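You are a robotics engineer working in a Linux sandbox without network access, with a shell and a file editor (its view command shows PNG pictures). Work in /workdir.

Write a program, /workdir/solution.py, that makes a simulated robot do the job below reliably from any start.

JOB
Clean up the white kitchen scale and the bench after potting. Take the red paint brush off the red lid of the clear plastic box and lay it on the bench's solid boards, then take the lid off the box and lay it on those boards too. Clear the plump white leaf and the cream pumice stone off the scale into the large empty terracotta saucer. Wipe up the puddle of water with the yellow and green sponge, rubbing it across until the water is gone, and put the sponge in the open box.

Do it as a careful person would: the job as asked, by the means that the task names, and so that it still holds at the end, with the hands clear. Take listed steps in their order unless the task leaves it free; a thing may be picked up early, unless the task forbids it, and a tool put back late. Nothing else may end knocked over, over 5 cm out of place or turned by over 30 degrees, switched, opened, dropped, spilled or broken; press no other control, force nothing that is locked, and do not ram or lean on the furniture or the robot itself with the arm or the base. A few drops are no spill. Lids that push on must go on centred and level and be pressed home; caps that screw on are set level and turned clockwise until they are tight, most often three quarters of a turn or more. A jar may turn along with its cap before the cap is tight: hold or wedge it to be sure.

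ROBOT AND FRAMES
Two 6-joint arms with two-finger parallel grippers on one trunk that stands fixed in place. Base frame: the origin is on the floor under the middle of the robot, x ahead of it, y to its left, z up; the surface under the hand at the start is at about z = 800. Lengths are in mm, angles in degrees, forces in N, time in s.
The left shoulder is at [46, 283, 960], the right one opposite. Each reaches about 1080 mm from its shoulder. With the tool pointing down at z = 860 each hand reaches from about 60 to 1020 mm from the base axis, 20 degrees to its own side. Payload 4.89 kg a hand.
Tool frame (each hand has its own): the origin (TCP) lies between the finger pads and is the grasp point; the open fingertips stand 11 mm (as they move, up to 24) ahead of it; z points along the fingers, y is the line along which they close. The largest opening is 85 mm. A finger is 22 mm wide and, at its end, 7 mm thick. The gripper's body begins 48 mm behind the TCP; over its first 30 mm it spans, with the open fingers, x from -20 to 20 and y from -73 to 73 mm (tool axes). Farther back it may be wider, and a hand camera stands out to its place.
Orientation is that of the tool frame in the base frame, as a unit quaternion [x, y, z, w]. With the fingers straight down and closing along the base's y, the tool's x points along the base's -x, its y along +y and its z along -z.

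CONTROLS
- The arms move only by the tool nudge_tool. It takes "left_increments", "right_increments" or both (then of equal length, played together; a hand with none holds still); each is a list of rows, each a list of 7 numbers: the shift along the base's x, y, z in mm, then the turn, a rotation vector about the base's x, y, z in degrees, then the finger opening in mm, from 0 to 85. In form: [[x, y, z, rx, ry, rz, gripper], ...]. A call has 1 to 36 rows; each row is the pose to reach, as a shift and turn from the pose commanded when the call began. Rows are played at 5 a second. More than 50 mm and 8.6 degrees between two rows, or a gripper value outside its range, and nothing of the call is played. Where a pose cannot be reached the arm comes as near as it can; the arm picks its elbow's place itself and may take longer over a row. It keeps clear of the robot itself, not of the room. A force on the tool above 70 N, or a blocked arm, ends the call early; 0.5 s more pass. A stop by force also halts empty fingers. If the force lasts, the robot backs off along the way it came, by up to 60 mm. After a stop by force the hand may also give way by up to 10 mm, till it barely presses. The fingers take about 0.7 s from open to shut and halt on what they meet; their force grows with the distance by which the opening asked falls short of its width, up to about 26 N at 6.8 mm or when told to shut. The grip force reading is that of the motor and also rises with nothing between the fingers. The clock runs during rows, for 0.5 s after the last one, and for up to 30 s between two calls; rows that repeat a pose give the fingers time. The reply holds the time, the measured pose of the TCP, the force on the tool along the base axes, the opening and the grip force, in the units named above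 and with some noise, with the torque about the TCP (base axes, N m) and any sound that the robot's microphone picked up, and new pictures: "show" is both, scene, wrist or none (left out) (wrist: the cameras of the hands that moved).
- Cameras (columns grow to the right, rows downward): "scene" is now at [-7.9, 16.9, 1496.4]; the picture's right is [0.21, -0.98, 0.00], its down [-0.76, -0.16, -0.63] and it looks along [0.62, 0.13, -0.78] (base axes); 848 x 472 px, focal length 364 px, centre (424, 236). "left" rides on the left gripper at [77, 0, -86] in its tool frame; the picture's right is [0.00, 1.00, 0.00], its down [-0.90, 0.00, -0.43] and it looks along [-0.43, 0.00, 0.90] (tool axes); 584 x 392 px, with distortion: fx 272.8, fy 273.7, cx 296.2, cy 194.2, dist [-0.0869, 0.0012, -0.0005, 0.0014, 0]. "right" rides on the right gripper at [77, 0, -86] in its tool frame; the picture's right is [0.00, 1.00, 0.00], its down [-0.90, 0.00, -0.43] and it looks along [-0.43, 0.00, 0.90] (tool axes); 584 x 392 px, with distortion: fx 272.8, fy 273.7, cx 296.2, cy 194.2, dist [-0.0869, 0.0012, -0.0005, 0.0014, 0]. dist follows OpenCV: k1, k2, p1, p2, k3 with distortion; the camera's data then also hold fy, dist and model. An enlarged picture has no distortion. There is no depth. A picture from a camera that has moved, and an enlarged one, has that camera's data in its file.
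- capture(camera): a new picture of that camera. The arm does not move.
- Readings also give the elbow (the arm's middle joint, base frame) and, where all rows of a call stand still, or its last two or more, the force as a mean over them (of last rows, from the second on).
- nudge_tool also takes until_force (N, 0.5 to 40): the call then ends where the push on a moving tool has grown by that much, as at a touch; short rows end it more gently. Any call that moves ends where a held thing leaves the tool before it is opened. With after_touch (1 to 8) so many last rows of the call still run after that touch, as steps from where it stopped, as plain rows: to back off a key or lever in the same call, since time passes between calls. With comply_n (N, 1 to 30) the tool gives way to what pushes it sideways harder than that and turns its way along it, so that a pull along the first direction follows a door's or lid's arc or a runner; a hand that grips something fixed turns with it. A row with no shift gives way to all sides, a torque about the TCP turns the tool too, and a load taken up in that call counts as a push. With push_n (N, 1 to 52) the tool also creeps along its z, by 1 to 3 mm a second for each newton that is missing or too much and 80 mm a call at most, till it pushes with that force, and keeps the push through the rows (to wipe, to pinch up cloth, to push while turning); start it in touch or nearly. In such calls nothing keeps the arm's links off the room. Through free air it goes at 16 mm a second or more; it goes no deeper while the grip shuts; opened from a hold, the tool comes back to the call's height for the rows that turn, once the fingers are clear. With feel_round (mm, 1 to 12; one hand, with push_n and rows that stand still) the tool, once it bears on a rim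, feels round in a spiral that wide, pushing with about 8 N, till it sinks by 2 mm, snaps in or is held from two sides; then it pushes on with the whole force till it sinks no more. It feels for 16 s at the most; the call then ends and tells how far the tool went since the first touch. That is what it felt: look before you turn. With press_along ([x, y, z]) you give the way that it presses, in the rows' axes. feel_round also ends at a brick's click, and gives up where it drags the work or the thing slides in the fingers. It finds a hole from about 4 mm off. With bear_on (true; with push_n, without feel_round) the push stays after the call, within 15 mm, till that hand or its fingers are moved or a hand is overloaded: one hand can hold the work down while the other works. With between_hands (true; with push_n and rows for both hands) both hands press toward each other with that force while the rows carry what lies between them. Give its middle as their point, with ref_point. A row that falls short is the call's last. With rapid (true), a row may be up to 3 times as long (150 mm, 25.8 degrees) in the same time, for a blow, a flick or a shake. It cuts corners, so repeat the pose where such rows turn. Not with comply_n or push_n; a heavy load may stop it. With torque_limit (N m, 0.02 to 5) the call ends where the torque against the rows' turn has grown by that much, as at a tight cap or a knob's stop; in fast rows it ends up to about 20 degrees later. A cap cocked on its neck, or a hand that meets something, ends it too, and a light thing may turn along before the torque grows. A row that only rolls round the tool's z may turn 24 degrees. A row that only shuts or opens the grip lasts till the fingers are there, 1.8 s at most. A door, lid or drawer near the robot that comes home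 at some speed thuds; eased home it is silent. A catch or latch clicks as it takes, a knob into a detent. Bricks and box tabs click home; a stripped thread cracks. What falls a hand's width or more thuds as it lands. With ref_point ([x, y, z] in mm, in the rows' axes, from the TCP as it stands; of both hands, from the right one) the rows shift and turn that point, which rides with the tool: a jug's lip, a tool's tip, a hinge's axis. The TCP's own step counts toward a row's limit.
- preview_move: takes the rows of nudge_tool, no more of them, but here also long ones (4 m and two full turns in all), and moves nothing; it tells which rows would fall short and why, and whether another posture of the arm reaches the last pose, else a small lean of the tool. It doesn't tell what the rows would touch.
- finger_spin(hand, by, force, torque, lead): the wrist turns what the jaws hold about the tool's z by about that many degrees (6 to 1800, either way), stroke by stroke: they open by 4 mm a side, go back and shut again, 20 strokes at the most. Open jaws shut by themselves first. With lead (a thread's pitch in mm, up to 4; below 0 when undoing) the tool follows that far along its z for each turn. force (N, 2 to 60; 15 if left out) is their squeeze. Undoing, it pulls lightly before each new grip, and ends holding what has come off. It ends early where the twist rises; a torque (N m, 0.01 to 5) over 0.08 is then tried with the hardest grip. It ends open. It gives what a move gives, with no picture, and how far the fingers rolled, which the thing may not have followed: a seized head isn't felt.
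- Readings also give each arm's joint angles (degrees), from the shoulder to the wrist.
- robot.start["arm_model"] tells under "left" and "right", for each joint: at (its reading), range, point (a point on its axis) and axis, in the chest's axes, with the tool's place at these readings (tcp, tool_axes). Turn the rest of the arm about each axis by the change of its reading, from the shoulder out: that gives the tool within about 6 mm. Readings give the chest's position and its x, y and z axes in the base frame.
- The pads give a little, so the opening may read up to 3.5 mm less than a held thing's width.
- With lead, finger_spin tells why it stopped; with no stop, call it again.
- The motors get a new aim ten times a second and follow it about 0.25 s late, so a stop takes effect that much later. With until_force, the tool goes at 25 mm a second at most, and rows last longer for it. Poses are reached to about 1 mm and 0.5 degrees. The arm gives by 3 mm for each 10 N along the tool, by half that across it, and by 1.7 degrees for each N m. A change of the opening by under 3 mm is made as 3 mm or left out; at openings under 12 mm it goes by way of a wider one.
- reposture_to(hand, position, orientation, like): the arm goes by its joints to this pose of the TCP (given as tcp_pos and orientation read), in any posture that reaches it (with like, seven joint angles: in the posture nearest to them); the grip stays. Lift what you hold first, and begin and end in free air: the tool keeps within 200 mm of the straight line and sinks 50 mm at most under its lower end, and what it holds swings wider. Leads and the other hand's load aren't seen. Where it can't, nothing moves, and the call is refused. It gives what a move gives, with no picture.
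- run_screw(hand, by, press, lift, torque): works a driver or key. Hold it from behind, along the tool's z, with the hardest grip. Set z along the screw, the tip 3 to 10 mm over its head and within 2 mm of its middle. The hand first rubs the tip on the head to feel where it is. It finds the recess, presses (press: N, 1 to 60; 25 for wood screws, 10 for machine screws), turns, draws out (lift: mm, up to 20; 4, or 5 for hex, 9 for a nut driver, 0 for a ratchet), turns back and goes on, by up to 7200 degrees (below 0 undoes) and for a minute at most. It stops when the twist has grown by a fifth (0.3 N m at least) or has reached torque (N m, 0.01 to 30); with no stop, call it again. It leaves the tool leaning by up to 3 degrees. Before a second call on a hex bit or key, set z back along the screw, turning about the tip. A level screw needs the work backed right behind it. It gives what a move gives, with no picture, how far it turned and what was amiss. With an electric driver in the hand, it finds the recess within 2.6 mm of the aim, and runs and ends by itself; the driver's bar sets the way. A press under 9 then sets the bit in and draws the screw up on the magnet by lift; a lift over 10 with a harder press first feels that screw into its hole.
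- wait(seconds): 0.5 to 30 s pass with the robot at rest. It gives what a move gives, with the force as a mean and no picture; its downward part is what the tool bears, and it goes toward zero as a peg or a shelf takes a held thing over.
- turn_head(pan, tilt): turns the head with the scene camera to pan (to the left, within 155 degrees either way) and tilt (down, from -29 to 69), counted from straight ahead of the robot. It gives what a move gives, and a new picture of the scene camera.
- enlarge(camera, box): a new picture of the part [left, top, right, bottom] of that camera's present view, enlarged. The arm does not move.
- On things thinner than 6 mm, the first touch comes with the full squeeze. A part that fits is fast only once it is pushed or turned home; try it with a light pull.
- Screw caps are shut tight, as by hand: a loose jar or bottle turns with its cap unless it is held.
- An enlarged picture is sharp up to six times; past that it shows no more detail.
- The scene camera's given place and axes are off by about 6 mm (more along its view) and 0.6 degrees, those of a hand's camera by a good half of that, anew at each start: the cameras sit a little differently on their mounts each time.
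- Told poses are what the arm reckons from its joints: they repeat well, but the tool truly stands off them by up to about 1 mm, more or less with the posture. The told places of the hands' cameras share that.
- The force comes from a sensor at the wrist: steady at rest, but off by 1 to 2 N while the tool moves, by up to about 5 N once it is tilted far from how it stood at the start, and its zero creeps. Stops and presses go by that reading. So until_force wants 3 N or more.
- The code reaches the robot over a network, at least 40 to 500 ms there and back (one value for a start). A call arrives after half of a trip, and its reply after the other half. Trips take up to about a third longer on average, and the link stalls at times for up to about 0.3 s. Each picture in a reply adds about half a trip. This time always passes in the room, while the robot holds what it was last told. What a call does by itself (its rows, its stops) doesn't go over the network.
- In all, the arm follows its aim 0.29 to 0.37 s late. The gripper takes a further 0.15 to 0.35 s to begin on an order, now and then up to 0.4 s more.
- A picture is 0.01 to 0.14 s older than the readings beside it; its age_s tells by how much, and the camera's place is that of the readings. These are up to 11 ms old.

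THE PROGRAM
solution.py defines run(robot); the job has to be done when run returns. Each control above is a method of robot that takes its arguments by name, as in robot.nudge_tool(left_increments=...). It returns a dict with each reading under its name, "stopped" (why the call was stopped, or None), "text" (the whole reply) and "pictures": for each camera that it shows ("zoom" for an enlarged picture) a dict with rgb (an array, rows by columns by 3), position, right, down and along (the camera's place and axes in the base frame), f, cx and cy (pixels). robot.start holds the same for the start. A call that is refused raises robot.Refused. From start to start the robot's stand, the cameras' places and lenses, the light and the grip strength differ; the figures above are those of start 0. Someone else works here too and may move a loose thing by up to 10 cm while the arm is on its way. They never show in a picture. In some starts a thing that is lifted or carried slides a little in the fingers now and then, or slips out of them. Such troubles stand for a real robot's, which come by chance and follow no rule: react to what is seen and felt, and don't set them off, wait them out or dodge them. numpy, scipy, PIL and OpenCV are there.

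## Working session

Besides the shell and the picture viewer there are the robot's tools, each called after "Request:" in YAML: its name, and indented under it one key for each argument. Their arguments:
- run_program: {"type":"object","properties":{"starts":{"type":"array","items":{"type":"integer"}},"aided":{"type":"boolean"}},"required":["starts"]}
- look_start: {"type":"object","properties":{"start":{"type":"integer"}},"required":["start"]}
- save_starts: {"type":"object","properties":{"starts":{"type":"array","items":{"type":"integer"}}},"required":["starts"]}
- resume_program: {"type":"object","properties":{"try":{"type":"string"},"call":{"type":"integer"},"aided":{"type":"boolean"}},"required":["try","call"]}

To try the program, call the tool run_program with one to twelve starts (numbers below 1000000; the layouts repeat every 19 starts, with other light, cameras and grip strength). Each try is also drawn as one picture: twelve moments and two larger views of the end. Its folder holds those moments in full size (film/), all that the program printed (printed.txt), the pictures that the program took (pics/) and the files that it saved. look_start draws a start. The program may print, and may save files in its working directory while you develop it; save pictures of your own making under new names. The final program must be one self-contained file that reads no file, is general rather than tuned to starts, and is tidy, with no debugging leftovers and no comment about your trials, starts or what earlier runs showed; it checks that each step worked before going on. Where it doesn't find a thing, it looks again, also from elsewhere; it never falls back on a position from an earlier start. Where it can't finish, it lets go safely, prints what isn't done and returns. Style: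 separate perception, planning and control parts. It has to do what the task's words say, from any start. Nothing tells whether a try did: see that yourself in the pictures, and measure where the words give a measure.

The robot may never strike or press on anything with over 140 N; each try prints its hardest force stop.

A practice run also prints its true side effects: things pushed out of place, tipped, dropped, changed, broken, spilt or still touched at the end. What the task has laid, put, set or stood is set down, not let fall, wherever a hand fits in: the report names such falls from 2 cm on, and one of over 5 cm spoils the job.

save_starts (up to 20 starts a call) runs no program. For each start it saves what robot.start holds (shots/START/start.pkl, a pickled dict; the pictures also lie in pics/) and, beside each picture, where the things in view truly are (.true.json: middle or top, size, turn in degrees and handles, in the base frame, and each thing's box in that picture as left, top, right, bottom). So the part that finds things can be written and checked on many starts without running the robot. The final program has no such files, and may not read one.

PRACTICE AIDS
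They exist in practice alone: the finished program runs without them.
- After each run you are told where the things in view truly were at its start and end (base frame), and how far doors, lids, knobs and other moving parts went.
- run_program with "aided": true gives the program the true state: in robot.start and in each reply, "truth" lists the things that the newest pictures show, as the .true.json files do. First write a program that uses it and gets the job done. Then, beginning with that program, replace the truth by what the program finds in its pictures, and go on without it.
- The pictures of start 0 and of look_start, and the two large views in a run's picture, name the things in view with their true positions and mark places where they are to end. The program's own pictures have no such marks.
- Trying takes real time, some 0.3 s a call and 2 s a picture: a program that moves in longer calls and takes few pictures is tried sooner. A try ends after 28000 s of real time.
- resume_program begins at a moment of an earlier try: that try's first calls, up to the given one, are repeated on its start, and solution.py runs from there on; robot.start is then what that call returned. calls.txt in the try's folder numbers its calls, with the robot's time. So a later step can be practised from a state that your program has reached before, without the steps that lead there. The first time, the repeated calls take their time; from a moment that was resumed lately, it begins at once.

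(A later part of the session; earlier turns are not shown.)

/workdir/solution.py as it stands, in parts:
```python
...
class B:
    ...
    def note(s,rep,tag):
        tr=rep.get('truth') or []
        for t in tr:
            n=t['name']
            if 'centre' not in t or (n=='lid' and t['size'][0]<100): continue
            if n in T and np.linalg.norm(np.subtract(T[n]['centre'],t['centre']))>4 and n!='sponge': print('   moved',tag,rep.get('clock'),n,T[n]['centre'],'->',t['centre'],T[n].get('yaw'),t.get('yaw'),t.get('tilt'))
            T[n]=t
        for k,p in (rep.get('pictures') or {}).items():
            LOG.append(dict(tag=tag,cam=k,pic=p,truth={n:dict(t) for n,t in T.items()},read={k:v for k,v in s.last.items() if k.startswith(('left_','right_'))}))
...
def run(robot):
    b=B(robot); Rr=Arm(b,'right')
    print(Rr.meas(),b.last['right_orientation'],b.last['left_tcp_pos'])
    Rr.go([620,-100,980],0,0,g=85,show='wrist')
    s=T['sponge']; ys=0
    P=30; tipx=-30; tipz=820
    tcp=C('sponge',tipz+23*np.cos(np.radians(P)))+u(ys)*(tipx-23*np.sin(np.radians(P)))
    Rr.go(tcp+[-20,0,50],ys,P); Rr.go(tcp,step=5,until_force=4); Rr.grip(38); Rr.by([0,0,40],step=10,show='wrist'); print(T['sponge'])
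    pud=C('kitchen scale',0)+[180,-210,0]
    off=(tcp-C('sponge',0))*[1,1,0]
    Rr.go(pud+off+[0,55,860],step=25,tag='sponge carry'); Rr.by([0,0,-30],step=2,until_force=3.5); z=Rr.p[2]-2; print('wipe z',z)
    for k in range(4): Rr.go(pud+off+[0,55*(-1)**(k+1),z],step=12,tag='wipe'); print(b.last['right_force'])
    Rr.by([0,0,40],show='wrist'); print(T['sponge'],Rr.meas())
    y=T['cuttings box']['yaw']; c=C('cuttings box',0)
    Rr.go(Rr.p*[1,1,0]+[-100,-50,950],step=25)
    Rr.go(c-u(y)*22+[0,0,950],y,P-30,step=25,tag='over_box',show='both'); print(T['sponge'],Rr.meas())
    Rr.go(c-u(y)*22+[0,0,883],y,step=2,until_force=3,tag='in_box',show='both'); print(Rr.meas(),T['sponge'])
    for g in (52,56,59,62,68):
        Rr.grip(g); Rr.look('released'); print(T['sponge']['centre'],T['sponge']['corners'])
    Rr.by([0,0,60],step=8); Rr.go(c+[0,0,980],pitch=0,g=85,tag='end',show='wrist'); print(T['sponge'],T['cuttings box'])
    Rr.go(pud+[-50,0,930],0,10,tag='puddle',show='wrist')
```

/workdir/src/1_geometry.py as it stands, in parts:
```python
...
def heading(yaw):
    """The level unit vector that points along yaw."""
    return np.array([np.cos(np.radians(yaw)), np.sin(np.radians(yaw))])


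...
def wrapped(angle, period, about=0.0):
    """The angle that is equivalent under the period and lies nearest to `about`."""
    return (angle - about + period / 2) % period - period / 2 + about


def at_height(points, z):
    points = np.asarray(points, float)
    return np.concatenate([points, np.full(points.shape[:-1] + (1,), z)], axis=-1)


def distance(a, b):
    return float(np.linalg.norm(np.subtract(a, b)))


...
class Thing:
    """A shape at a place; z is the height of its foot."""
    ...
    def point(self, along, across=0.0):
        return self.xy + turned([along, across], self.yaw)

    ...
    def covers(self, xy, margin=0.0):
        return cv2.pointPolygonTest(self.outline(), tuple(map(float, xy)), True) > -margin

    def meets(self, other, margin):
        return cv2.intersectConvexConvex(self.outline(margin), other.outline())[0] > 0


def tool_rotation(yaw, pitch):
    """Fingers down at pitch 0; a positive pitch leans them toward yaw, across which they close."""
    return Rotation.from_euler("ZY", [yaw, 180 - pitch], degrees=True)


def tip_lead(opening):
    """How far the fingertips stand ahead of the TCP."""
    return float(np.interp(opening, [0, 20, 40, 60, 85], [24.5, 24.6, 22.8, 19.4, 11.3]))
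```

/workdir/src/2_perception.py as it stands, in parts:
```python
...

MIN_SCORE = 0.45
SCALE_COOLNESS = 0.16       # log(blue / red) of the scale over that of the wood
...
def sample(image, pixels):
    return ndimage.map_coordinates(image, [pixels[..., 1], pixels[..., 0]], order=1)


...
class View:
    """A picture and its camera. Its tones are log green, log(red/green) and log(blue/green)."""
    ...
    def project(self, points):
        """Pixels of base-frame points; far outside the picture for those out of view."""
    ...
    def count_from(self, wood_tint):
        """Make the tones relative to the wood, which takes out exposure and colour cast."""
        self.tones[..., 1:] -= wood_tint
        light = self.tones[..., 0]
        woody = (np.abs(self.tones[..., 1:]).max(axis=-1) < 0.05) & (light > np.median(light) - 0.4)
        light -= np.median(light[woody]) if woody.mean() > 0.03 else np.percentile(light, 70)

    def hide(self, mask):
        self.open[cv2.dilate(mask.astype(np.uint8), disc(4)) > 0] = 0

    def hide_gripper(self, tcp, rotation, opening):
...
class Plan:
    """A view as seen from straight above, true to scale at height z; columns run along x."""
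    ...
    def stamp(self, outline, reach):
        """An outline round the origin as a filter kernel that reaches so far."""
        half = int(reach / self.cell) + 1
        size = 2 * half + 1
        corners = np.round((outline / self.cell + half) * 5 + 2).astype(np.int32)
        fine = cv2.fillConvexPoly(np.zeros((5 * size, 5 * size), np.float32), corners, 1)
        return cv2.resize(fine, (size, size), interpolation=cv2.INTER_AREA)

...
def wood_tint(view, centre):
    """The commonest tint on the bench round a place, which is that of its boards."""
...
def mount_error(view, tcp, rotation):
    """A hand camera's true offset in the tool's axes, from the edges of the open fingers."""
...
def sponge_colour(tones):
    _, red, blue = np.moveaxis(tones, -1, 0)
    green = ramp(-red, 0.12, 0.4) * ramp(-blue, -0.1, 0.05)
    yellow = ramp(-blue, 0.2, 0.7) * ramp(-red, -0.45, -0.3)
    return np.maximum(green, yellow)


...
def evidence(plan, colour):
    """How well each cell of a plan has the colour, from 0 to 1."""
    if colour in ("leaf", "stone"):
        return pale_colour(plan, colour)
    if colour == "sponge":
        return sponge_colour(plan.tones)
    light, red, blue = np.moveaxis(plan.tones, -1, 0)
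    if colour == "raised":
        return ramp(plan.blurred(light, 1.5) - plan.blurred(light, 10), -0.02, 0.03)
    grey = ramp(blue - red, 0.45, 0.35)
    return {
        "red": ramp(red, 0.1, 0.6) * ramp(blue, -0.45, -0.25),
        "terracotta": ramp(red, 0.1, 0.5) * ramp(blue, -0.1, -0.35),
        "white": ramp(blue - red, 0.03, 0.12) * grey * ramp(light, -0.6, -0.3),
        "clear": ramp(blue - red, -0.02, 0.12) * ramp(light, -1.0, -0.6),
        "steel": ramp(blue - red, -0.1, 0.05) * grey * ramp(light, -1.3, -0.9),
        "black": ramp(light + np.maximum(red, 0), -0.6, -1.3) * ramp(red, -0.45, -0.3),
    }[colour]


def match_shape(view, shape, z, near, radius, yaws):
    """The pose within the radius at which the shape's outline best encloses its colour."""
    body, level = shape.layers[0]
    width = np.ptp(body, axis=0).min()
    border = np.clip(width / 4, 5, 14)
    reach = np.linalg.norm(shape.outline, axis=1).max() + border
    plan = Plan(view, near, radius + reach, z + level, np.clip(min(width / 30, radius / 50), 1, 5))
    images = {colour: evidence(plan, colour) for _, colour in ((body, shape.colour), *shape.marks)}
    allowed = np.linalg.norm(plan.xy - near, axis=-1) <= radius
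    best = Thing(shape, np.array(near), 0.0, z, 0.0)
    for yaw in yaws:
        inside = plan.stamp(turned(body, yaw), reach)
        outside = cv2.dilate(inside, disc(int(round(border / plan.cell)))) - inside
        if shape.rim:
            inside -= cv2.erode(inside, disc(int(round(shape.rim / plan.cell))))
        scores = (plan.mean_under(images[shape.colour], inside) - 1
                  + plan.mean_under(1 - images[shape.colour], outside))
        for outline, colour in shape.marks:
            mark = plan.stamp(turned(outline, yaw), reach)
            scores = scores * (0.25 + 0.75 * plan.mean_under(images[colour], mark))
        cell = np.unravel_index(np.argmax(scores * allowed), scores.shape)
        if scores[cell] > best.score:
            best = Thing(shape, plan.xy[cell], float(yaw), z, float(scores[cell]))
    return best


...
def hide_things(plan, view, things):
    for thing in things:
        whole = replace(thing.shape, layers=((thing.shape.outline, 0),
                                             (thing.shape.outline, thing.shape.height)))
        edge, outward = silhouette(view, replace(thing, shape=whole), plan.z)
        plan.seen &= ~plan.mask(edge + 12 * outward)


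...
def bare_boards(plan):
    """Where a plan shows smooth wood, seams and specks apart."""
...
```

```bash
cd /workdir && sed -i 's/"clear": ramp(blue - red, -0.02, 0.12)/"clear": ramp(blue - red, 0.005, 0.085)/; s/^MIN_SCORE = 0.45/MIN_SCORE = 0.4/' src/2_perception.py && cat >> src/2_perception.py <<'E'
def shows_sponge_at(view, point):
    """Whether the view has the sponge's colours round a point."""
    around = np.random.default_rng(0).uniform(-8, 8, (60, 3))
    return sample(sponge_colour(view.tones), view.project(point + around)).mean() > 0.4


E
cat > src/3_planning.py <<'E'
# ======================================================================================
# Planning
# ======================================================================================

CLEARANCE = 14              # under a carried thing
TRAVEL_HEIGHT = BENCH + 150  # of the TCP of an empty hand
WIPING_PITCH = 30


@dataclass(frozen=True, eq=False)
class Pose:
    """A pose of the tool; see tool_rotation."""
    position: np.ndarray
    yaw: float = 0.0
    pitch: float = 0.0

    @property
    def rotation(self):
        return tool_rotation(self.yaw, self.pitch)

    def ahead(self, reach):
        return self.position + self.rotation.apply([0, 0, reach])

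    def raised(self, height):
        return replace(self, position=self.position + [0, 0, height])

    def at(self, z):
        return self.raised(z - self.position[2])


@dataclass(frozen=True)
class Grip:
    point: tuple            # of the fingertips, along and across the thing
    height: float           # of the fingertips over its foot
    width: float            # between the closed fingers
    opening: float          # to take it
    squeeze: float = 0.0    # opening asked for while it is held
    pitch: float = 0.0
    hang: float = 0.0       # how far it hangs under its foot when lifted


GRIPS = {
    BRUSH: Grip((0, 0), 3.5, 38, 58, hang=3),
    LID: Grip((0, -43), 14, 12, 30, hang=12),
    LEAF: Grip((0, 0), 2, 11.5, 32),
    STONE: Grip((0, 0), 3, 28, 52),
    # The box has no room for open fingers, so the sponge is held by one end and goes in
    # tilted, with the fingertips staying over the rim.
    SPONGE: Grip((-29, 0), 20, 39, 85, squeeze=38, pitch=WIPING_PITCH, hang=8),
}
HOMES = {"left": Pose(np.array([480.0, 330, 1100])), "right": Pose(np.array([500.0, -450, 1100]))}


def aimed_at(xy, z, reach, yaw=0.0, pitch=0.0):
    """The pose whose axis meets a point so far ahead of the TCP."""
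    return Pose(Pose(at_height(xy, z), yaw, pitch).ahead(-reach), yaw, pitch)


def grip_pose(thing, near_yaw=0.0, pitch=None):
    """The pose in which the hand holds a thing."""
    grip = GRIPS[thing.shape]
    return aimed_at(thing.point(*grip.point), thing.z + grip.height, tip_lead(grip.width),
                    wrapped(thing.yaw, thing.shape.period if thing.shape is STONE else 180, near_yaw),
                    grip.pitch if pitch is None else pitch)


def resting_height(xy, things):
    """The height of what a thing at this place would lie on."""
    heights = [thing.z + FLOOR_THICKNESS if thing.shape in (SAUCER, BOX) else thing.top
               for thing in things if thing.shape in (SAUCER, BOX, SCALE, LID) and thing.covers(xy)]
    return max(heights, default=BENCH)


def search_places(last_seen, side, spacing):
    """Places to look at for a thing: where it was, then outward from there on the arm's side."""
    sign = 1 if side == "left" else -1
    grid = [np.array([x, sign * y]) for x in np.arange(640.0, 941, spacing)
            for y in np.arange(-150.0, 651, spacing)]
    if last_seen is None:
        return sorted(grid, key=lambda place: abs(place[1] - sign * 200))
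    return [last_seen] + sorted(grid, key=lambda place: distance(place, last_seen))[:10]


def free_spot(plan, thing, wish, allowed, margin):
    """The place nearest to the wish where a thing and a margin lie on bare boards, or None."""
    outline = replace(thing, xy=np.zeros(2)).outline(margin)
    room = plan.stamp(outline, np.linalg.norm(outline, axis=1).max())
    bare = cv2.filter2D(bare_boards(plan).astype(np.float32), -1, room,
                        borderType=cv2.BORDER_CONSTANT)
    spots = plan.xy[(bare > room.sum() - 1) & allowed]
    return min(spots, key=lambda spot: distance(spot, wish), default=None)


def saucer_spot(saucer, occupants):
    """Where to lay a thing in the saucer: to its far side, or opposite what is there."""
    if not occupants:
        return saucer.xy + [19, 0]
    away = saucer.xy - occupants[0].xy
    return saucer.xy + 26 * heading(np.degrees(np.arctan2(away[1], away[0])))


def carry_way(load, goal, obstacles):
    """Places of a carried thing, up to one over the goal: as low as the things on the way allow."""
    shares = np.linspace(0, 1, int(distance(load.xy, goal.xy) / 20) + 2)
    stations = [replace(load, xy=load.xy + (goal.xy - load.xy) * share,
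                        yaw=load.yaw + (goal.yaw - load.yaw) * share) for share in shares]
    tops = [max([BENCH] + [other.top for other in obstacles if station.meets(other, 25)])
            for station in stations]
    heights = np.maximum.accumulate(tops[::-1])[::-1] + CLEARANCE + GRIPS[load.shape].hang
    way = [replace(load, z=max(load.z, heights[0]))]
    for station, height in zip(stations[1:], heights[1:]):
        way.append(replace(station, z=way[-1].z))
        if height < way[-1].z:
            way.append(replace(station, z=height))
    return way


def box_hold(box):
    """The left hand's way to the box's near end, camera up, and the pose that holds the box."""
    def pose(back, z, pitch):
        return Pose(at_height(box.point(-back), z), box.yaw - 180, pitch)

    way = [Pose(np.array([520.0, box.xy[1] + 200, BENCH + 200]), -90), pose(150, BENCH + 200, 0),
           pose(150, BENCH + 100, -65), pose(115, BENCH + 48, -65)]
    return way, pose(52, BENCH + 20, -65)


def wiping_strokes(puddle, obstacles, axis):
    """Pairs of places between which the sponge rubs along an axis, clear of the obstacles."""
    low, high = puddle.cells.min(axis=0), puddle.cells.max(axis=0)
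    across = 1 - axis
    cover = np.ptp(SPONGE.outline, axis=0)[across] - 30
    spread = max((high[across] - low[across] - cover) / 2, 7)
    strokes = []
    for lane in np.linspace(-spread, spread, int(2 * spread / cover) + 2):
        places = np.tile(puddle.xy + lane * np.eye(2)[across], (25, 1))
        places[:, axis] = np.linspace(low[axis] - 25, high[axis] + 25, len(places))
        free = [not any(Thing(SPONGE, place, 0.0, BENCH).meets(other, 12) for other in obstacles)
                for place in places]
        labels, count = ndimage.label(free)
        if count:
            run = places[labels == 1 + np.argmax(np.bincount(labels)[1:])]
            strokes.append((run[0], run[-1]))
    return strokes


def stowing_pose(box):
    """The sponge's far end is on the box's floor and the fingertips are just over its rim."""
    return Pose(at_height(box.point(-20), box.top + 22.5), box.yaw, 0.0)


E
cat > src/4_control.py <<'E'
# ======================================================================================
# Control
# ======================================================================================

MAX_ROWS = 36
ROW_TURN = 7.0
TRAVEL, CARRY, CREEP = 45.0, 22.0, 1.5      # mm a row


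class Setback(Exception):
    """A step went wrong in a way that another attempt may mend."""


class Unfinished(Exception):
    """The job cannot go on."""


class Arm:
    """One arm with its gripper and camera. `pose` is the pose last commanded."""

    def __init__(self, robot, side):
        self.robot, self.side = robot, side
        self.reply = robot.start
        self.pose = HOMES[side]
        self.pose, self.rotation = self.measured()
        self.opening = 85.0
        self.load = None
        self.tint = None
        self.mount_errors = []

    @property
    def gap(self):
        return self.reply[f"{self.side}_finger_gap"]

    def measured(self):
        rotation = Rotation.from_quat(self.reply[f"{self.side}_orientation"])
        _, across, along = rotation.as_matrix().T
        yaw = wrapped(np.degrees(np.arctan2(-across[0], across[1])), 360, self.pose.yaw)
        pitch = np.degrees(np.arctan2(along[:2] @ heading(yaw), -along[2]))
        return Pose(np.array(self.reply[f"{self.side}_tcp_pos"], float), yaw, pitch), rotation

    def row(self, pose):
        turn = (pose.rotation * self.rotation.inv()).as_rotvec(degrees=True)
        return [float(value) for value in (*(pose.position - self.pose.position), *turn, self.opening)]

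    def can_reach(self, pose):
        reply = self.robot.preview_move(**{f"{self.side}_increments": [self.row(pose)]})
        return f"{self.side} hand would fall short" not in reply

    def move(self, *poses, step=TRAVEL, settle=0, touch=None):
        """Go through the poses. With `touch` (N), stop on meeting something and return True."""
        steps, last = [], self.pose
        for pose in poses:
            shift, yaw, pitch = pose.position - last.position, pose.yaw - last.yaw, pose.pitch - last.pitch
            count = int(np.ceil(max(np.linalg.norm(shift) / step, np.hypot(yaw, pitch) / ROW_TURN)))
            steps += [Pose(last.position + shift * share, last.yaw + yaw * share, last.pitch + pitch * share)
                      for share in np.linspace(0, 1, count + 1)[1:]]
            last = pose
        steps += [last] * settle
        return any(self.play(steps[first:first + MAX_ROWS], touch)
                   for first in range(0, len(steps), MAX_ROWS))

    def play(self, steps, touch):
        guard = {} if touch is None else {"until_force": touch}
        self.reply = self.robot.nudge_tool(**{f"{self.side}_increments": [self.row(s) for s in steps]},
                                           **guard)
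        self.pose, self.rotation = steps[-1], steps[-1].rotation
        stopped = self.reply["stopped"]
        pose, rotation = self.measured()
        if not stopped and distance(pose.position, self.pose.position) < 8:
            return False
        self.pose, self.rotation = pose, rotation
        if stopped and "left the tool" in stopped:
            self.load = None
        elif stopped and touch is not None:
            return True
        raise Setback(f"{self.side} hand: {stopped or 'it did not get there'}")

    def set_fingers(self, opening):
        self.opening = float(np.clip(opening, 0, 85))
        self.move(settle=3)

    def travel(self, pose):
        """Go to a pose by a way that passes over the things on the bench."""
        height = max(TRAVEL_HEIGHT, min(self.pose.position[2], pose.position[2]))
        if distance(pose.position[:2], self.pose.position[:2]) < 30:
            height = 0
        self.move(*(end.at(max(end.position[2], height)) for end in (self.pose, pose)), pose,
                  step=CARRY if self.load else TRAVEL, settle=2)

    def go_home(self):
        """Draw the empty hand back along its fingers, then upright it and park it."""
        home = HOMES[self.side]
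        if distance(self.pose.position, home.position) < 5:
            return
        if self.pose.pitch < -45:
            self.move(replace(self.pose, position=self.pose.ahead(-100)), step=10)
        height = max(self.pose.position[2], BENCH + 200)
        self.move(self.pose.at(height), replace(self.pose.at(height), pitch=0.0))
        self.opening = 85.0
        self.move(home)

    def look(self):
        """A view from the hand's camera, corrected for how the camera sits on its mount."""
        view = View(self.robot.capture(camera=self.side)["pictures"][self.side])
        pose, rotation = self.measured()
        if len(self.mount_errors) < 3 and self.gap > 84:
            self.mount_errors.append(mount_error(view, pose.position, rotation))
        if self.mount_errors:
            view.eye += rotation.apply(np.median(self.mount_errors, axis=0))
        view.hide_gripper(pose.position, rotation, self.gap)
        if self.tint is None:
            self.tint = wood_tint(view, pose.position[:2])
        view.count_from(self.tint)
        if self.load and self.load.shape is SPONGE:
            if not shows_sponge_at(view, pose.ahead(tip_lead(self.gap))):
                self.load = None
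                raise Setback("the sponge is not in the hand")
            view.hide(sponge_colour(view.tones) > 0.3)
        return view


def head_view(robot, pan):
    view = View(robot.turn_head(pan=pan, tilt=43)["pictures"]["scene"])
    view.count_from(wood_tint(view, 750 * heading(pan)))
    return view


E
cat > src/5_job.py <<'E'
# ======================================================================================
# The job
# ======================================================================================

ATTEMPTS = 6
MOVED_AT_MOST = 130         # how far from its last place a thing is looked for in one view
LEANS = (0, 12, 24, 36)     # pitches that stretch the reach


class Job:
    def __init__(self, robot):
        self.robot = robot
        self.left, self.right = Arm(robot, "left"), Arm(robot, "right")
        self.things = {}        # shape -> where it was last seen or left
        self.puddle = None
        self.wiped = False

    # ---- Looking ---------------------------------------------------------------------

    def others(self, shape):
        return [thing for thing in self.things.values() if thing.shape is not shape]

    def survey(self, wanted=None):
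        """Take rough places from the head's camera, turning it until what is wanted is seen."""
        for arm in (self.left, self.right):
            if not arm.load:
                arm.go_home()
        shapes = [wanted] if wanted else [LID, SPONGE, SCALE, SAUCER]
        for pan in (0, -25, 25):
            view, middle = head_view(self.robot, pan), 720 * heading(pan)
            for shape in list(shapes):
                thing = locate(view, shape, [LID_ON_BOX if shape is LID else BENCH], middle, 450)
                if thing:
                    self.things[shape] = thing
                    shapes.remove(shape)
            if self.puddle is None and not self.wiped:
                self.puddle = find_puddle(view, middle, 450, self.things.values())
            if not shapes:
                break
        return not shapes

    def within_reach(self, arm, pose_at):
        """The first pose that the arm reaches as the tool leans more and more, or None."""
        return next((pose for pose in map(pose_at, LEANS) if arm.can_reach(pose)), None)

    def hover(self, arm, xy, reach, z=BENCH):
        """Bring the hand's camera over a place; False if that is out of reach."""
        pose = self.within_reach(arm, lambda pitch: aimed_at(xy, z, reach, 0.0, pitch))
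        if pose:
            if not arm.load:
                arm.opening = 85.0
            arm.travel(pose.at(max(pose.position[2], BENCH + 125)))
        return pose is not None

    def recognise(self, view, shape, near, radius=MOVED_AT_MOST):
        """Locate a thing in a view, at the height of what it lies on, and remember it."""
        if shape is LID:
            thing = locate(view, shape, [LID_ON_BOX, LID_ON_BENCH], near, radius)
        elif shape in (SCALE, SAUCER, BOX):
            thing = locate(view, shape, [BENCH], near, radius)
        else:
            supports = self.others(shape)
            heights = {BENCH, resting_height(near, supports)}
            thing = locate(view, shape, heights, near, radius)
            if thing and resting_height(thing.xy, supports) != thing.z:
                thing = locate(view, shape, [resting_height(thing.xy, supports)], thing.xy, 50)
        if thing:
            self.things[shape] = thing
        return thing

    def find(self, arm, shape, hint=None):
        """Look at a thing from above, searching the bench if it is not where it was."""
        reach = {LEAF: 130, STONE: 130, SCALE: 230}.get(shape, 190)
        for _ in range(2):
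            last = self.things[shape].xy if shape in self.things else hint
            for place in search_places(last, arm.side, 0.9 * reach):
                if not self.hover(arm, place, reach):
                    continue
                thing = self.recognise(arm.look(), shape, place)
                if thing and distance(thing.xy, place) > 40 and self.hover(arm, thing.xy, reach):
                    thing = self.recognise(arm.look(), shape, thing.xy, 50)
                if thing:
                    return thing
            if shape not in (LID, SPONGE, SCALE, SAUCER) or not self.survey(shape):
                break
        raise Setback(f"the {shape.name} was not found")

    def close_in(self, arm, thing, go_to):
        """Go to a thing and look again, until the look from there agrees with where it went."""
        for _ in range(5):
            go_to(thing)
            seen = self.recognise(arm.look(), thing.shape, thing.xy) or self.find(arm, thing.shape)
            period = thing.shape.period or 360
            seen = replace(seen, yaw=wrapped(seen.yaw, period, thing.yaw))
            if (distance(seen.xy, thing.xy) < 8 and distance(arm.pose.position[:2], seen.xy) < 120
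                    and (abs(seen.yaw - thing.yaw) < 8 or thing.shape is STONE)):
                return seen
            thing = seen
        raise Setback(f"the {thing.shape.name} is seen at another place each time")

    def spot_beside_box(self, thing, wish, nearest):
        """A thing's place on bare boards, at least `nearest` to the right of the box."""
        box = self.things[BOX]
        for extra in (0, 150):
            middle = box.xy + [0, -wish - extra]
            if self.hover(self.right, middle, 290):
                view = self.right.look()
                plan = Plan(view, middle, 330, BENCH, 3)
                hide_things(plan, view, self.others(thing.shape))
                offsets = plan.xy - box.xy
                allowed = (offsets[..., 1] < -nearest) & (np.abs(offsets[..., 0]) < 150)
                beside = box.xy + [10, -wish] + thing.xy - thing.outline().mean(axis=0)
                spot = free_spot(plan, thing, beside, allowed, 22)
                if spot is not None:
                    return replace(thing, xy=spot, z=LID_ON_BENCH if thing.shape is LID else BENCH)
        raise Setback(f"no free boards were found for the {thing.shape.name}")

    # ---- Handling --------------------------------------------------------------------

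    def pick(self, arm, thing):
        """Close the fingers on a thing where it lies."""
        grip, name = GRIPS[thing.shape], thing.shape.name

        def go_over(seen):
            arm.opening = grip.opening
            arm.travel(grip_pose(seen, -10).raised(50))

        thing = self.close_in(arm, thing, go_over)
        pose = grip_pose(thing, arm.pose.yaw)
        arm.move(pose.raised(45), step=10, settle=1)
        if thing.shape is LID:
            # One finger comes down on the lid's sunken middle, the other outside its rim.
            arm.move(pose.raised(14), step=10)
            if not arm.move(pose.raised(-8), step=1, touch=3):
                raise Setback("the fingers did not meet the lid")
            arm.move(arm.pose.raised(1.5))
        elif arm.move(pose, step=5, touch=4) and arm.pose.position[2] > pose.position[2] + 3:
            raise Setback(f"the fingers met something on the way to the {name}")
        arm.set_fingers(grip.squeeze)
        arm.load = thing
        if abs(arm.gap - grip.width) > 7:
            raise Setback(f"the fingers closed to {arm.gap:.0f} mm on the {name}")

    def carry(self, arm, goal, pitch=None):
        """Take the load to just over the goal, where the tool has the given pitch."""
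        way = carry_way(arm.load, goal, self.others(goal.shape))
        pitches = np.linspace(arm.pose.pitch, arm.pose.pitch if pitch is None else pitch, len(way))
        poses = [arm.pose]
        for load, lean in zip(way, pitches):
            poses.append(grip_pose(load, poses[-1].yaw, lean))
        arm.move(poses[1], step=8)
        arm.move(*poses[2:], step=CARRY, settle=2)
        arm.load = way[-1]
        if arm.gap < GRIPS[goal.shape].width - 7:
            arm.load = None
            raise Setback(f"the {goal.shape.name} has left the fingers")

    def set_down(self, arm, goal):
        """Lower the load until it bears and let go; returns how far over the goal it stopped."""
        pose = grip_pose(goal, arm.pose.yaw, arm.pose.pitch)
        arm.move(pose.at(min(arm.pose.position[2], pose.position[2] + 20)), step=10)
        arm.move(pose.raised(-8), step=CREEP, touch=3)
        height = arm.pose.position[2] - pose.position[2]
        self.things[goal.shape] = goal
        self.let_go(arm)
        return height

    def let_go(self, arm):
        arm.load = None
        arm.set_fingers(arm.gap + 14 if arm.opening < 20 else 70)
        arm.move(arm.pose.raised(50), step=10)

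    def make_safe(self):
        """After a setback: set down what is held, note where that was, and park both hands."""
        for arm in (self.right, self.left):
            tips = arm.pose.ahead(tip_lead(arm.gap))
            if arm.load:
                box = self.things.get(BOX)
                floor = box.top if box and box.covers(tips[:2], 10) else BENCH + 2
                try:
                    arm.move(arm.pose.raised(min(0, floor - tips[2])), step=3, touch=3)
                except Setback:
                    pass
                self.let_go(arm)
            elif arm.pose.pitch < -45:
                arm.set_fingers(85)
            arm.go_home()

    # ---- Steps -----------------------------------------------------------------------

    def find_lid(self):
        lid = self.find(self.right, LID)
        if lid.z == LID_ON_BOX:
            self.things[BOX] = Thing(BOX, lid.xy, lid.yaw, BENCH)
        return lid

    def lay_beside_box(self, spot):
        """Lay the right hand's load on its spot and check that it lies there."""
        self.carry(self.right, spot)
        height = self.set_down(self.right, spot)
        self.left.set_fingers(85)
        self.left.go_home()
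        laid = self.find(self.right, spot.shape)
        if height > 11 or laid.z != spot.z or distance(laid.xy, spot.xy) > 22:
            raise Setback(f"the {spot.shape.name} does not lie flat on its spot")

    def take_brush_off(self):
        lid = self.find_lid()
        brush = self.find(self.right, BRUSH, lid.xy)
        spot = self.spot_beside_box(brush, 260, 235)
        self.pick(self.right, brush)
        self.lay_beside_box(replace(spot, yaw=wrapped(spot.yaw, 360, self.right.load.yaw)))

    def hold_box(self, lid):
        """Hold the box by its near end: it is so light that it would rise with its lid."""
        way, hold = box_hold(lid)
        self.right.travel(Pose(at_height(lid.xy + [0, -200], BENCH + 200)))
        self.left.move(*way, settle=2)
        seen = locate(self.left.look(), LID, [LID_ON_BOX], lid.xy, MOVED_AT_MOST)
        if seen is None or distance(seen.xy, lid.xy) > 12:
            raise Setback("the box is no longer where it was")
        if self.left.move(hold, step=5, touch=4):
            raise Setback("the fingers met something on the way round the box")
        self.left.set_fingers(60)
        if self.left.gap < 70:
            raise Setback("the fingers missed the box")

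    def take_lid_off(self):
        spot = self.spot_beside_box(self.things[LID], 140, 125)
        lid = self.find_lid()
        if lid.z == LID_ON_BOX:
            self.hold_box(lid)
        self.pick(self.right, lid)
        if self.right.move(self.right.pose.raised(8), step=1, touch=35):
            raise Setback("the lid does not come off")
        self.right.load = replace(self.right.load, z=self.right.load.z + 8)
        self.lay_beside_box(spot)
        self.find(self.right, BOX)

    def clear_into_saucer(self, shape):
        arm = self.left
        scale = self.find(arm, SCALE)
        saucer = self.find(arm, SAUCER)
        thing = self.find(arm, shape, scale.point(20))
        if saucer.covers(thing.xy, -15):
            return
        for other in {LEAF, STONE} - set(self.things):
            self.recognise(arm.look(), other, thing.xy)
        self.pick(arm, thing)

        def goal_in(dish):
            occupants = [t for t in self.others(shape) if t.shape in (LEAF, STONE) and dish.covers(t.xy)]
            return replace(arm.load, xy=saucer_spot(dish, occupants), z=dish.z + FLOOR_THICKNESS,
                           yaw=arm.load.yaw - arm.pose.yaw)

        def go_over(dish):
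            goal = goal_in(dish)
            pose = self.within_reach(arm, lambda pitch: grip_pose(goal, 0.0, pitch).raised(40))
            if pose is None:
                raise Setback("the saucer is out of reach")
            self.carry(arm, goal, pose.pitch)

        self.set_down(arm, goal_in(self.close_in(arm, saucer, go_over)))
        if not self.find(arm, SAUCER).covers(self.find(arm, shape).xy, -15):
            raise Setback(f"the {shape.name} is not in the saucer")

    def take_sponge(self):
        if not self.right.load:
            self.left.go_home()
            self.pick(self.right, self.find(self.right, SPONGE))

    def look_for_puddle(self):
        last = self.puddle.xy if self.puddle else None
        for place in search_places(last, "right", 170):
            if self.hover(self.right, place, 200):
                view = self.right.look()
                for shape in (SCALE, SAUCER):
                    self.recognise(view, shape, self.things[shape].xy)
                puddle = find_puddle(view, place, MOVED_AT_MOST, self.things.values())
                if puddle:
                    return puddle
        raise Setback("the puddle was not found")

    def rub(self, puddle, axis):
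        """Rub the sponge to and fro across a puddle."""
        arm = self.right
        for ends in wiping_strokes(puddle, self.others(SPONGE), axis):
            start, end = (Thing(SPONGE, place, 0.0, BENCH) for place in ends)
            self.carry(arm, start, WIPING_PITCH)
            arm.move(grip_pose(start).raised(-6), step=2, touch=3.5)
            z = arm.pose.position[2] - 2
            arm.load = start
            arm.move(grip_pose(start).at(z))
            for place in (end, start) * 2:
                arm.move(grip_pose(place).at(z), step=12)
            self.things[SPONGE] = start

    def water_left(self):
        """Look at the puddle's place from the side, past the sponge in the hand."""
        arm, xy = self.right, self.puddle.xy
        for aside in (-125, -150):
            self.carry(arm, Thing(SPONGE, xy + [10, aside], 0.0, BENCH))
            arm.load = replace(arm.load, z=max(arm.load.z, BENCH + 65))
            arm.move(grip_pose(arm.load), grip_pose(arm.load, pitch=12), step=CARRY, settle=2)
            view = arm.look()
            if sample(view.open, view.project(at_height(self.puddle.cells, BENCH))).mean() > 0.97:
                return find_puddle(view, xy, 70, self.others(SPONGE))
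        raise Setback("the puddle's place cannot be seen")

    def wipe_puddle(self):
        self.left.go_home()
        if not self.wiped:
            self.puddle = self.look_for_puddle()
        self.take_sponge()
        water = self.puddle
        for axis in (1, 0, 1, 0):
            self.wiped = True
            self.rub(water, axis)
            water = self.water_left()
            if water is None:
                return
        raise Setback("there is still water")

    def sponge_in_box(self):
        sponge = self.find(self.right, SPONGE)
        box = self.recognise(self.right.look(), BOX, self.things[BOX].xy) or self.things[BOX]
        return all(box.covers(corner) for corner in sponge.outline())

    def stow_sponge(self):
        arm = self.right
        if not arm.load and self.sponge_in_box():
            return
        self.take_sponge()

        def go_over(box):
            arm.travel(replace(stowing_pose(box), position=at_height(box.point(10), box.top + 95)))

        box = self.close_in(arm, self.things[BOX], go_over)
        pose = stowing_pose(box)
        arm.move(pose.raised(70), step=10, settle=1)
        arm.move(pose, step=3, touch=3)
        self.things[SPONGE] = Thing(SPONGE, box.xy, box.yaw, BENCH + FLOOR_THICKNESS)
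        arm.load = None
        arm.set_fingers(58)
        self.let_go(arm)
        if not self.sponge_in_box():
            raise Setback("the sponge is not in the box")

    def prepare(self):
        self.survey()
        self.find(self.left, SCALE)
        self.left.go_home()

    def attempt(self, step):
        for _ in range(ATTEMPTS):
            try:
                return step()
            except (Setback, self.robot.Refused) as trouble:
                print(f"Setback: {trouble}.")
                self.make_safe()
        raise Unfinished


def run(robot):
    job = Job(robot)
    steps = [
        ("find the things on the bench", job.prepare),
        ("lay the brush on the boards", job.take_brush_off),
        ("lay the lid on the boards", job.take_lid_off),
        ("clear the leaf into the saucer", lambda: job.clear_into_saucer(LEAF)),
        ("clear the stone into the saucer", lambda: job.clear_into_saucer(STONE)),
        ("wipe up the puddle", job.wipe_puddle),
        ("put the sponge in the box", job.stow_sponge),
        ("take the hands clear", job.make_safe),
    ]
    for done, (_, step) in enumerate(steps):
        try:
            job.attempt(step)
        except (Unfinished, Setback, robot.Refused):
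            print("Not done: " + "; ".join(name for name, _ in steps[done:]) + ".")
            return
    print("The job is done.")
E
cat > dev/wrap.py <<'E'


# ---- dev wrapper
import pickle as _pk, zlib as _zl, time as _tm, traceback as _tb
_run=run; _locate=locate; _fp=find_puddle; _LOG=open('log.txt','w'); _T={}; _DATA=[]
_N={'lid':'lid','box':'cuttings box','sponge':'sponge','scale':'kitchen scale','saucer':'pot saucer','leaf':'cocoon plant leaf','stone':'pumice stone','brush':'paint brush'}
def _log(*a): print(*a,file=_LOG,flush=True)
class _R:
    def __init__(s,r): s.r=r; s.start=r.start; s.Refused=r.Refused; s.n=0; s.note(r.start)
    def note(s,rep):
        for t in rep.get('truth') or []:
            n=t['name']
            if 'centre' not in t or (n=='lid' and t['size'][0]<100): continue
            if n in _T and n not in _N.values() and distance(_T[n]['centre'],t['centre'])>4: print('MOVED',n,_T[n]['centre'],t['centre'])
            if n in _T and distance(_T[n]['centre'],t['centre'])>4: _log('      true',n,_T[n]['centre'],'->',t['centre'],t.get('yaw'),t.get('tilt'))
            _T[n]=t
    def __getattr__(s,name):
        def f(**kw):
            s.n+=1
            rep=getattr(s.r,name)(**kw)
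            ex=[x for x in rep['text'].split('\n') if not x.startswith(('clock','left_','right_','chest','head','left joints allow','right joints allow','truth'))]
            ex=' | '.join(ex).replace("the force on the tool changed by as much as was asked; the commanded pose now lies on the row's line, as far along as the tool got","TOUCH")[:200]
            if name=='nudge_tool':
                h='left' if 'left_increments' in kw else 'right'
                _log(s.n,'t%.0f'%rep['clock'],h[0],len(kw[h+'_increments']),np.round(rep[h+'_tcp_pos']),'gap',rep[h+'_finger_gap'],'gf',rep[h+'_gripper_force'],'F',rep[h+'_force'],ex)
            elif name!='preview_move' or 'short' in ex[:40]: _log(s.n,name,ex[:60])
            s.note(rep); return rep
        return f
def locate(view,shape,heights,near,radius):
    t=_locate(view,shape,heights,near,radius); tr=_T.get(_N[shape.name]); e=''
    if t and tr:
        xy=np.array(tr['centre'][:2])+(31*heading(tr['yaw']) if shape is BRUSH else 0)
        e='err %s %.0f'%((t.xy-xy).round(1),wrapped(t.yaw-tr.get('yaw',0)+(90 if shape is SCALE else 0),shape.period or 1e-3))
    _log('   LOC',shape.name,'none' if t is None else '%s yaw %.0f z %.0f s %.2f'%(t.xy.round(),t.yaw,t.z,t.score),e)
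    if not hasattr(view,'_id'):
        view._id=len(_DATA); _DATA.append(dict(lens=view.lens,eye=view.eye,open=view.open>0,off=(View(view.lens).tones-view.tones)[0,0],truth={k:dict(v) for k,v in _T.items()},calls=[]))
    _DATA[view._id]['calls'].append((shape.name,list(heights),np.array(near),radius,t and (t.xy,t.yaw,t.z,t.score)))
    return t
def find_puddle(view,near,radius,things):
    p=_fp(view,near,radius,things); _log('   PUDDLE',p and (p.xy.round(),p.area)); return p
def run(robot):
    try: _run(_R(robot))
    finally: open('views.pkl.z','wb').write(_zl.compress(_pk.dumps(_DATA),1))
E
cat > dev/mk.sh <<'E'
#!/bin/sh
cat /workdir/src/[1-5]_*.py > /workdir/solution.py
[ "$1" = dev ] && cat /workdir/dev/wrap.py >> /workdir/solution.py
python3 -m py_compile /workdir/solution.py; rm -rf /workdir/__pycache__
E
chmod +x dev/mk.sh; dev/mk.sh dev; wc -l solution.py
```

```text
1187 solution.py
```

Request:
run_program:
  starts: [0]
  aided: true

```text
start 0: the program ran to its end; ended at 394 s after 175 calls; force stops 0; side effects: none; picture: runs/017_start0/film.png
truly, at the start (base frame, mm): paint brush middle [667.0, -215.0, 872.0], turned 11.0 degrees; potting bench top [760.0, -200.0, 800.0], turned -90.0 degrees; cuttings box middle [650.0, -200.0, 830.0], turned 1.0 degrees; cocoon plant leaf middle [691.0, 255.0, 823.0], turned -90.0 degrees; pot saucer middle [890.0, 220.0, 810.0], turned -90.0 degrees; pumice stone middle [692.0, 183.0, 829.0], turned -88.0 degrees; sponge middle [670.0, 0.0, 816.0]; lid middle [650.0, -200.0, 859.0], turned 1.0 degrees; kitchen scale tare button middle [584.0, 165.0, 819.0], slid to -0.0 (shut 0.0, open 2.0); kitchen scale middle [670.0, 220.0, 809.0], turned -90.0 degrees; tool drawer middle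 [716.0, -200.0, 705.0], slid to 0.0 (shut 0.0, open 320.0)
truly, at the end (base frame, mm): paint brush middle [660.0, -459.0, 806.0], turned 11.0 degrees; potting bench top [760.0, -200.0, 800.0], turned -90.0 degrees; cuttings box middle [650.0, -200.0, 830.0], turned 1.0 degrees; cocoon plant leaf middle [908.0, 220.0, 810.0], turned 0.0 degrees; pot saucer middle [890.0, 220.0, 810.0], turned -90.0 degrees; pumice stone middle [865.0, 220.0, 816.0], turned -99.0 degrees; sponge middle [644.0, -201.0, 820.0]; lid middle [660.0, -346.0, 813.0], turned 0.0 degrees; kitchen scale tare button middle [584.0, 165.0, 819.0], slid to -0.0 (shut 0.0, open 2.0); kitchen scale middle [670.0, 220.0, 809.0], turned -90.0 degrees; sprung prong of the tweezer spoon middle [676.0, -722.0, 805.0], turned to -0.0 degrees (shut 0.0, open 15.0)
truly, parts that move: kitchen scale tare button slides from 0 (shut) to 2 (open) mm: -0 at the start, -0 to -0 on the way, -0 at the end; tool drawer slides from 0 (shut) to 320 (open) mm: 0 at the start, 0 to 0 on the way, 0 at the end; sprung prong of the tweezer spoon turns from 0 (shut) to 15 (open) degrees: -0 at the start, -0 to -0 on the way, -0 at the end; label drawer slides from 0 (shut) to 320 (open) mm: 0 at the start, 0 to 0 on the way, 0 at the end; cloth drawer slides from 0 (shut) to 320 (open) mm: 0 at the start, 0 to 0 on the way, 0 at the end
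The job is done.
```

```bash
cd /workdir && grep -v "capture" runs/017_start0/log.txt | sed 's/ gf / /; s/gap //' | cut -c1-130 | grep -E "LOC|PUD|heard|TOUCH|short|stop|reach" 
```

```text
   LOC lid [ 655. -196.] yaw 1 z 851 s 0.68 err [4.5 3.8] -0
   LOC sponge [673.   7.] yaw 0 z 800 s 0.83 err [2.6 7.2] 0
   LOC scale [676. 231.] yaw 0 z 800 s 0.75 err [ 6.2 11.1] 0
   LOC saucer [894. 231.] yaw 0 z 800 s 0.76 err [ 3.7 10.7] 0
   PUDDLE (array([857.,   8.]), np.int64(3040))
   LOC scale [669. 219.] yaw 0 z 800 s 0.95 err [-1.  -1.2] 0
   LOC lid [ 651. -201.] yaw 0 z 851 s 0.81 err [ 0.7 -0.9] -1
   LOC brush [ 699. -211.] yaw 11 z 868 s 0.77 err [ 1.6 -1.8] -0
   LOC brush [ 696. -212.] yaw 11 z 868 s 0.91 err [-1.1 -2.4] 0
   LOC brush [ 698. -210.] yaw 11 z 868 s 0.85 err [ 0.1 -1.4] -0
29 t100 r 17 [ 690. -455.  835.] 38.0 25.1 F [0.1, 0.4, -0.2] stopped in row 8 (right hand): TOUCH
   LOC brush [ 689. -456.] yaw 12 z 800 s 0.90 err [-1.4 -2.6] 1
   LOC lid [ 651. -201.] yaw 0 z 851 s 0.93 err [ 1.  -0.7] -1
   LOC lid [ 650. -199.] yaw 1 z 851 s 0.65 err [-0.3  0.8] -0
   LOC lid [ 650. -200.] yaw 1 z 851 s 0.90 err [ 0.4 -0.3] -0
52 t153 r 22 [ 650. -243.  888.] 30.4 0.1 F [0.3, 0.3, 0.3] stopped in row 18 (right hand): TOUCH
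55 t158 r 8 [ 651. -243.  897.] 11.9 26.0 F [-0.3, 0.3, -1.1] heard: pop
59 t168 r 19 [ 661. -387.  848.] 11.9 26.0 F [-0.6, 0.6, -0.3] stopped in row 14 (right hand): TOUCH
   LOC lid [ 660. -348.] yaw 0 z 805 s 0.94 err [-0.1 -2. ] 0
   LOC box [ 650. -201.] yaw 0 z 800 s 0.73 err [ 0.2 -0.9] -1
   LOC scale [669. 219.] yaw 0 z 800 s 0.95 err [-1. -1.] 0
   LOC saucer [889. 219.] yaw 0 z 800 s 0.90 err [-0.6 -0.6] 0
   LOC leaf [699. 258.] yaw -89 z 800 s 0.74 err [8.5 2.9] 1
   LOC leaf [692. 256.] yaw -90 z 818 s 0.71 err [0.7 0.7] 0
   LOC stone [690. 182.] yaw 21 z 818 s 0.85 err [-2.1 -0.6] 19
   LOC leaf [691. 245.] yaw -89 z 800 s 0.77 err [-0.2 -9.6] 1
   LOC leaf [690. 255.] yaw -89 z 818 s 0.70 err [-0.9  0.3] 1
   LOC saucer [890. 220.] yaw 0 z 800 s 0.87 err [ 0.2 -0.1] 0
92 t243 l 19 [909. 220. 831.] 11.6 25.4 F [0.1, 0.0, 1.3] stopped in row 16 (left hand): TOUCH
   LOC saucer [889. 219.] yaw 0 z 800 s 0.86 err [-0.7 -0.7] 0
   LOC leaf [909. 220.] yaw -1 z 800 s 0.86 err [0.7 0.4] -1
   LOC leaf [907. 220.] yaw -1 z 804 s 0.86 err [-0.7  0.2] -1
   LOC scale [669. 219.] yaw 0 z 800 s 0.95 err [-0.9 -1.2] 0
   LOC saucer [889. 219.] yaw 0 z 800 s 0.86 err [-0.7 -0.6] 0
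   LOC stone [690. 182.] yaw 15 z 818 s 0.83 err [-1.6 -1.2] 13
   LOC stone [690. 181.] yaw 9 z 818 s 0.78 err [-1.8 -1.8] 7
   LOC saucer [890. 220.] yaw 0 z 800 s 0.76 err [-0.4 -0. ] 0
120 t290 l 19 [864. 220. 832.] 28.4 26.0 F [0.2, -0.2, 1.1] stopped in row 16 (left hand): TOUCH
   LOC saucer [889. 219.] yaw 0 z 800 s 0.83 err [-0.7 -0.6] 0
   LOC stone [865. 219.] yaw 11 z 800 s 0.88 err [-0.4 -0.9] 20
   LOC stone [863. 219.] yaw 16 z 804 s 0.87 err [-2.2 -0.9] 25
131 preview_move right hand would fall short: row 1 (row 1: joint 3 at its en
   LOC scale none 
   LOC saucer [891. 218.] yaw 0 z 800 s 0.76 err [ 1.2 -2.2] 0
   PUDDLE (array([853.,   0.]), np.int64(3224))
   LOC sponge [672.  -2.] yaw 1 z 800 s 0.89 err [ 2.2 -2. ] 1
   LOC sponge [671.  -1.] yaw -0 z 800 s 0.73 err [ 1.4 -0.7] -0
145 t332 r 14 [805. -63. 847.] 38.9 3.3 F [-0.2, 0.1, 1.9] stopped in row 10 (right hand): TOUCH
153 t350 r 14 [820. -63. 847.] 38.9 3.3 F [-0.6, -0.2, 1.3] stopped in row 10 (right hand): TOUCH
   PUDDLE None
   LOC box [ 651. -201.] yaw 1 z 800 s 0.73 err [ 1.3 -0.8] -0
   LOC sponge [ 645. -201.] yaw 0 z 804 s 0.90 err [ 1.4 -0.4] 0
   LOC box [ 650. -201.] yaw 1 z 800 s 0.76 err [ 0.4 -1. ] -0
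```

View /workdir/runs/017_start0/film.png

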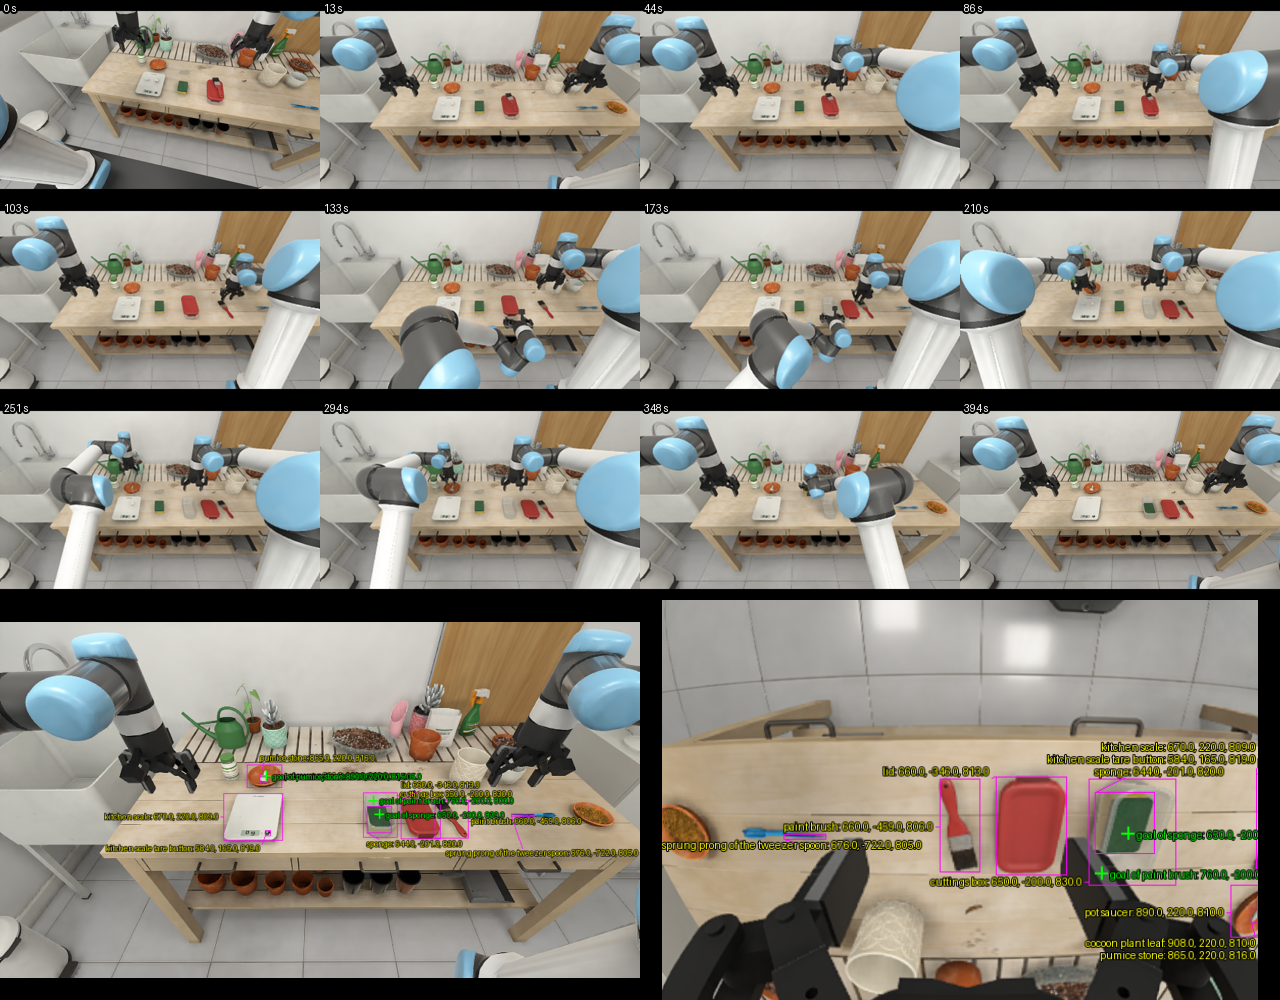

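```bash
cd /workdir && sed -i 's|min(width / 30, radius / 50)|min(width / 15, radius / 50)|' src/2_perception.py && python3 - <<'E'
p=open('src/5_job.py').read()
p=p.replace('''        arm = self.left
        scale = self.find''','''        arm = self.left
        self.right.go_home()
        scale = self.find''')
open('src/5_job.py','w').write(p)
E
dev/mk.sh dev
```

```text
(no output)
```

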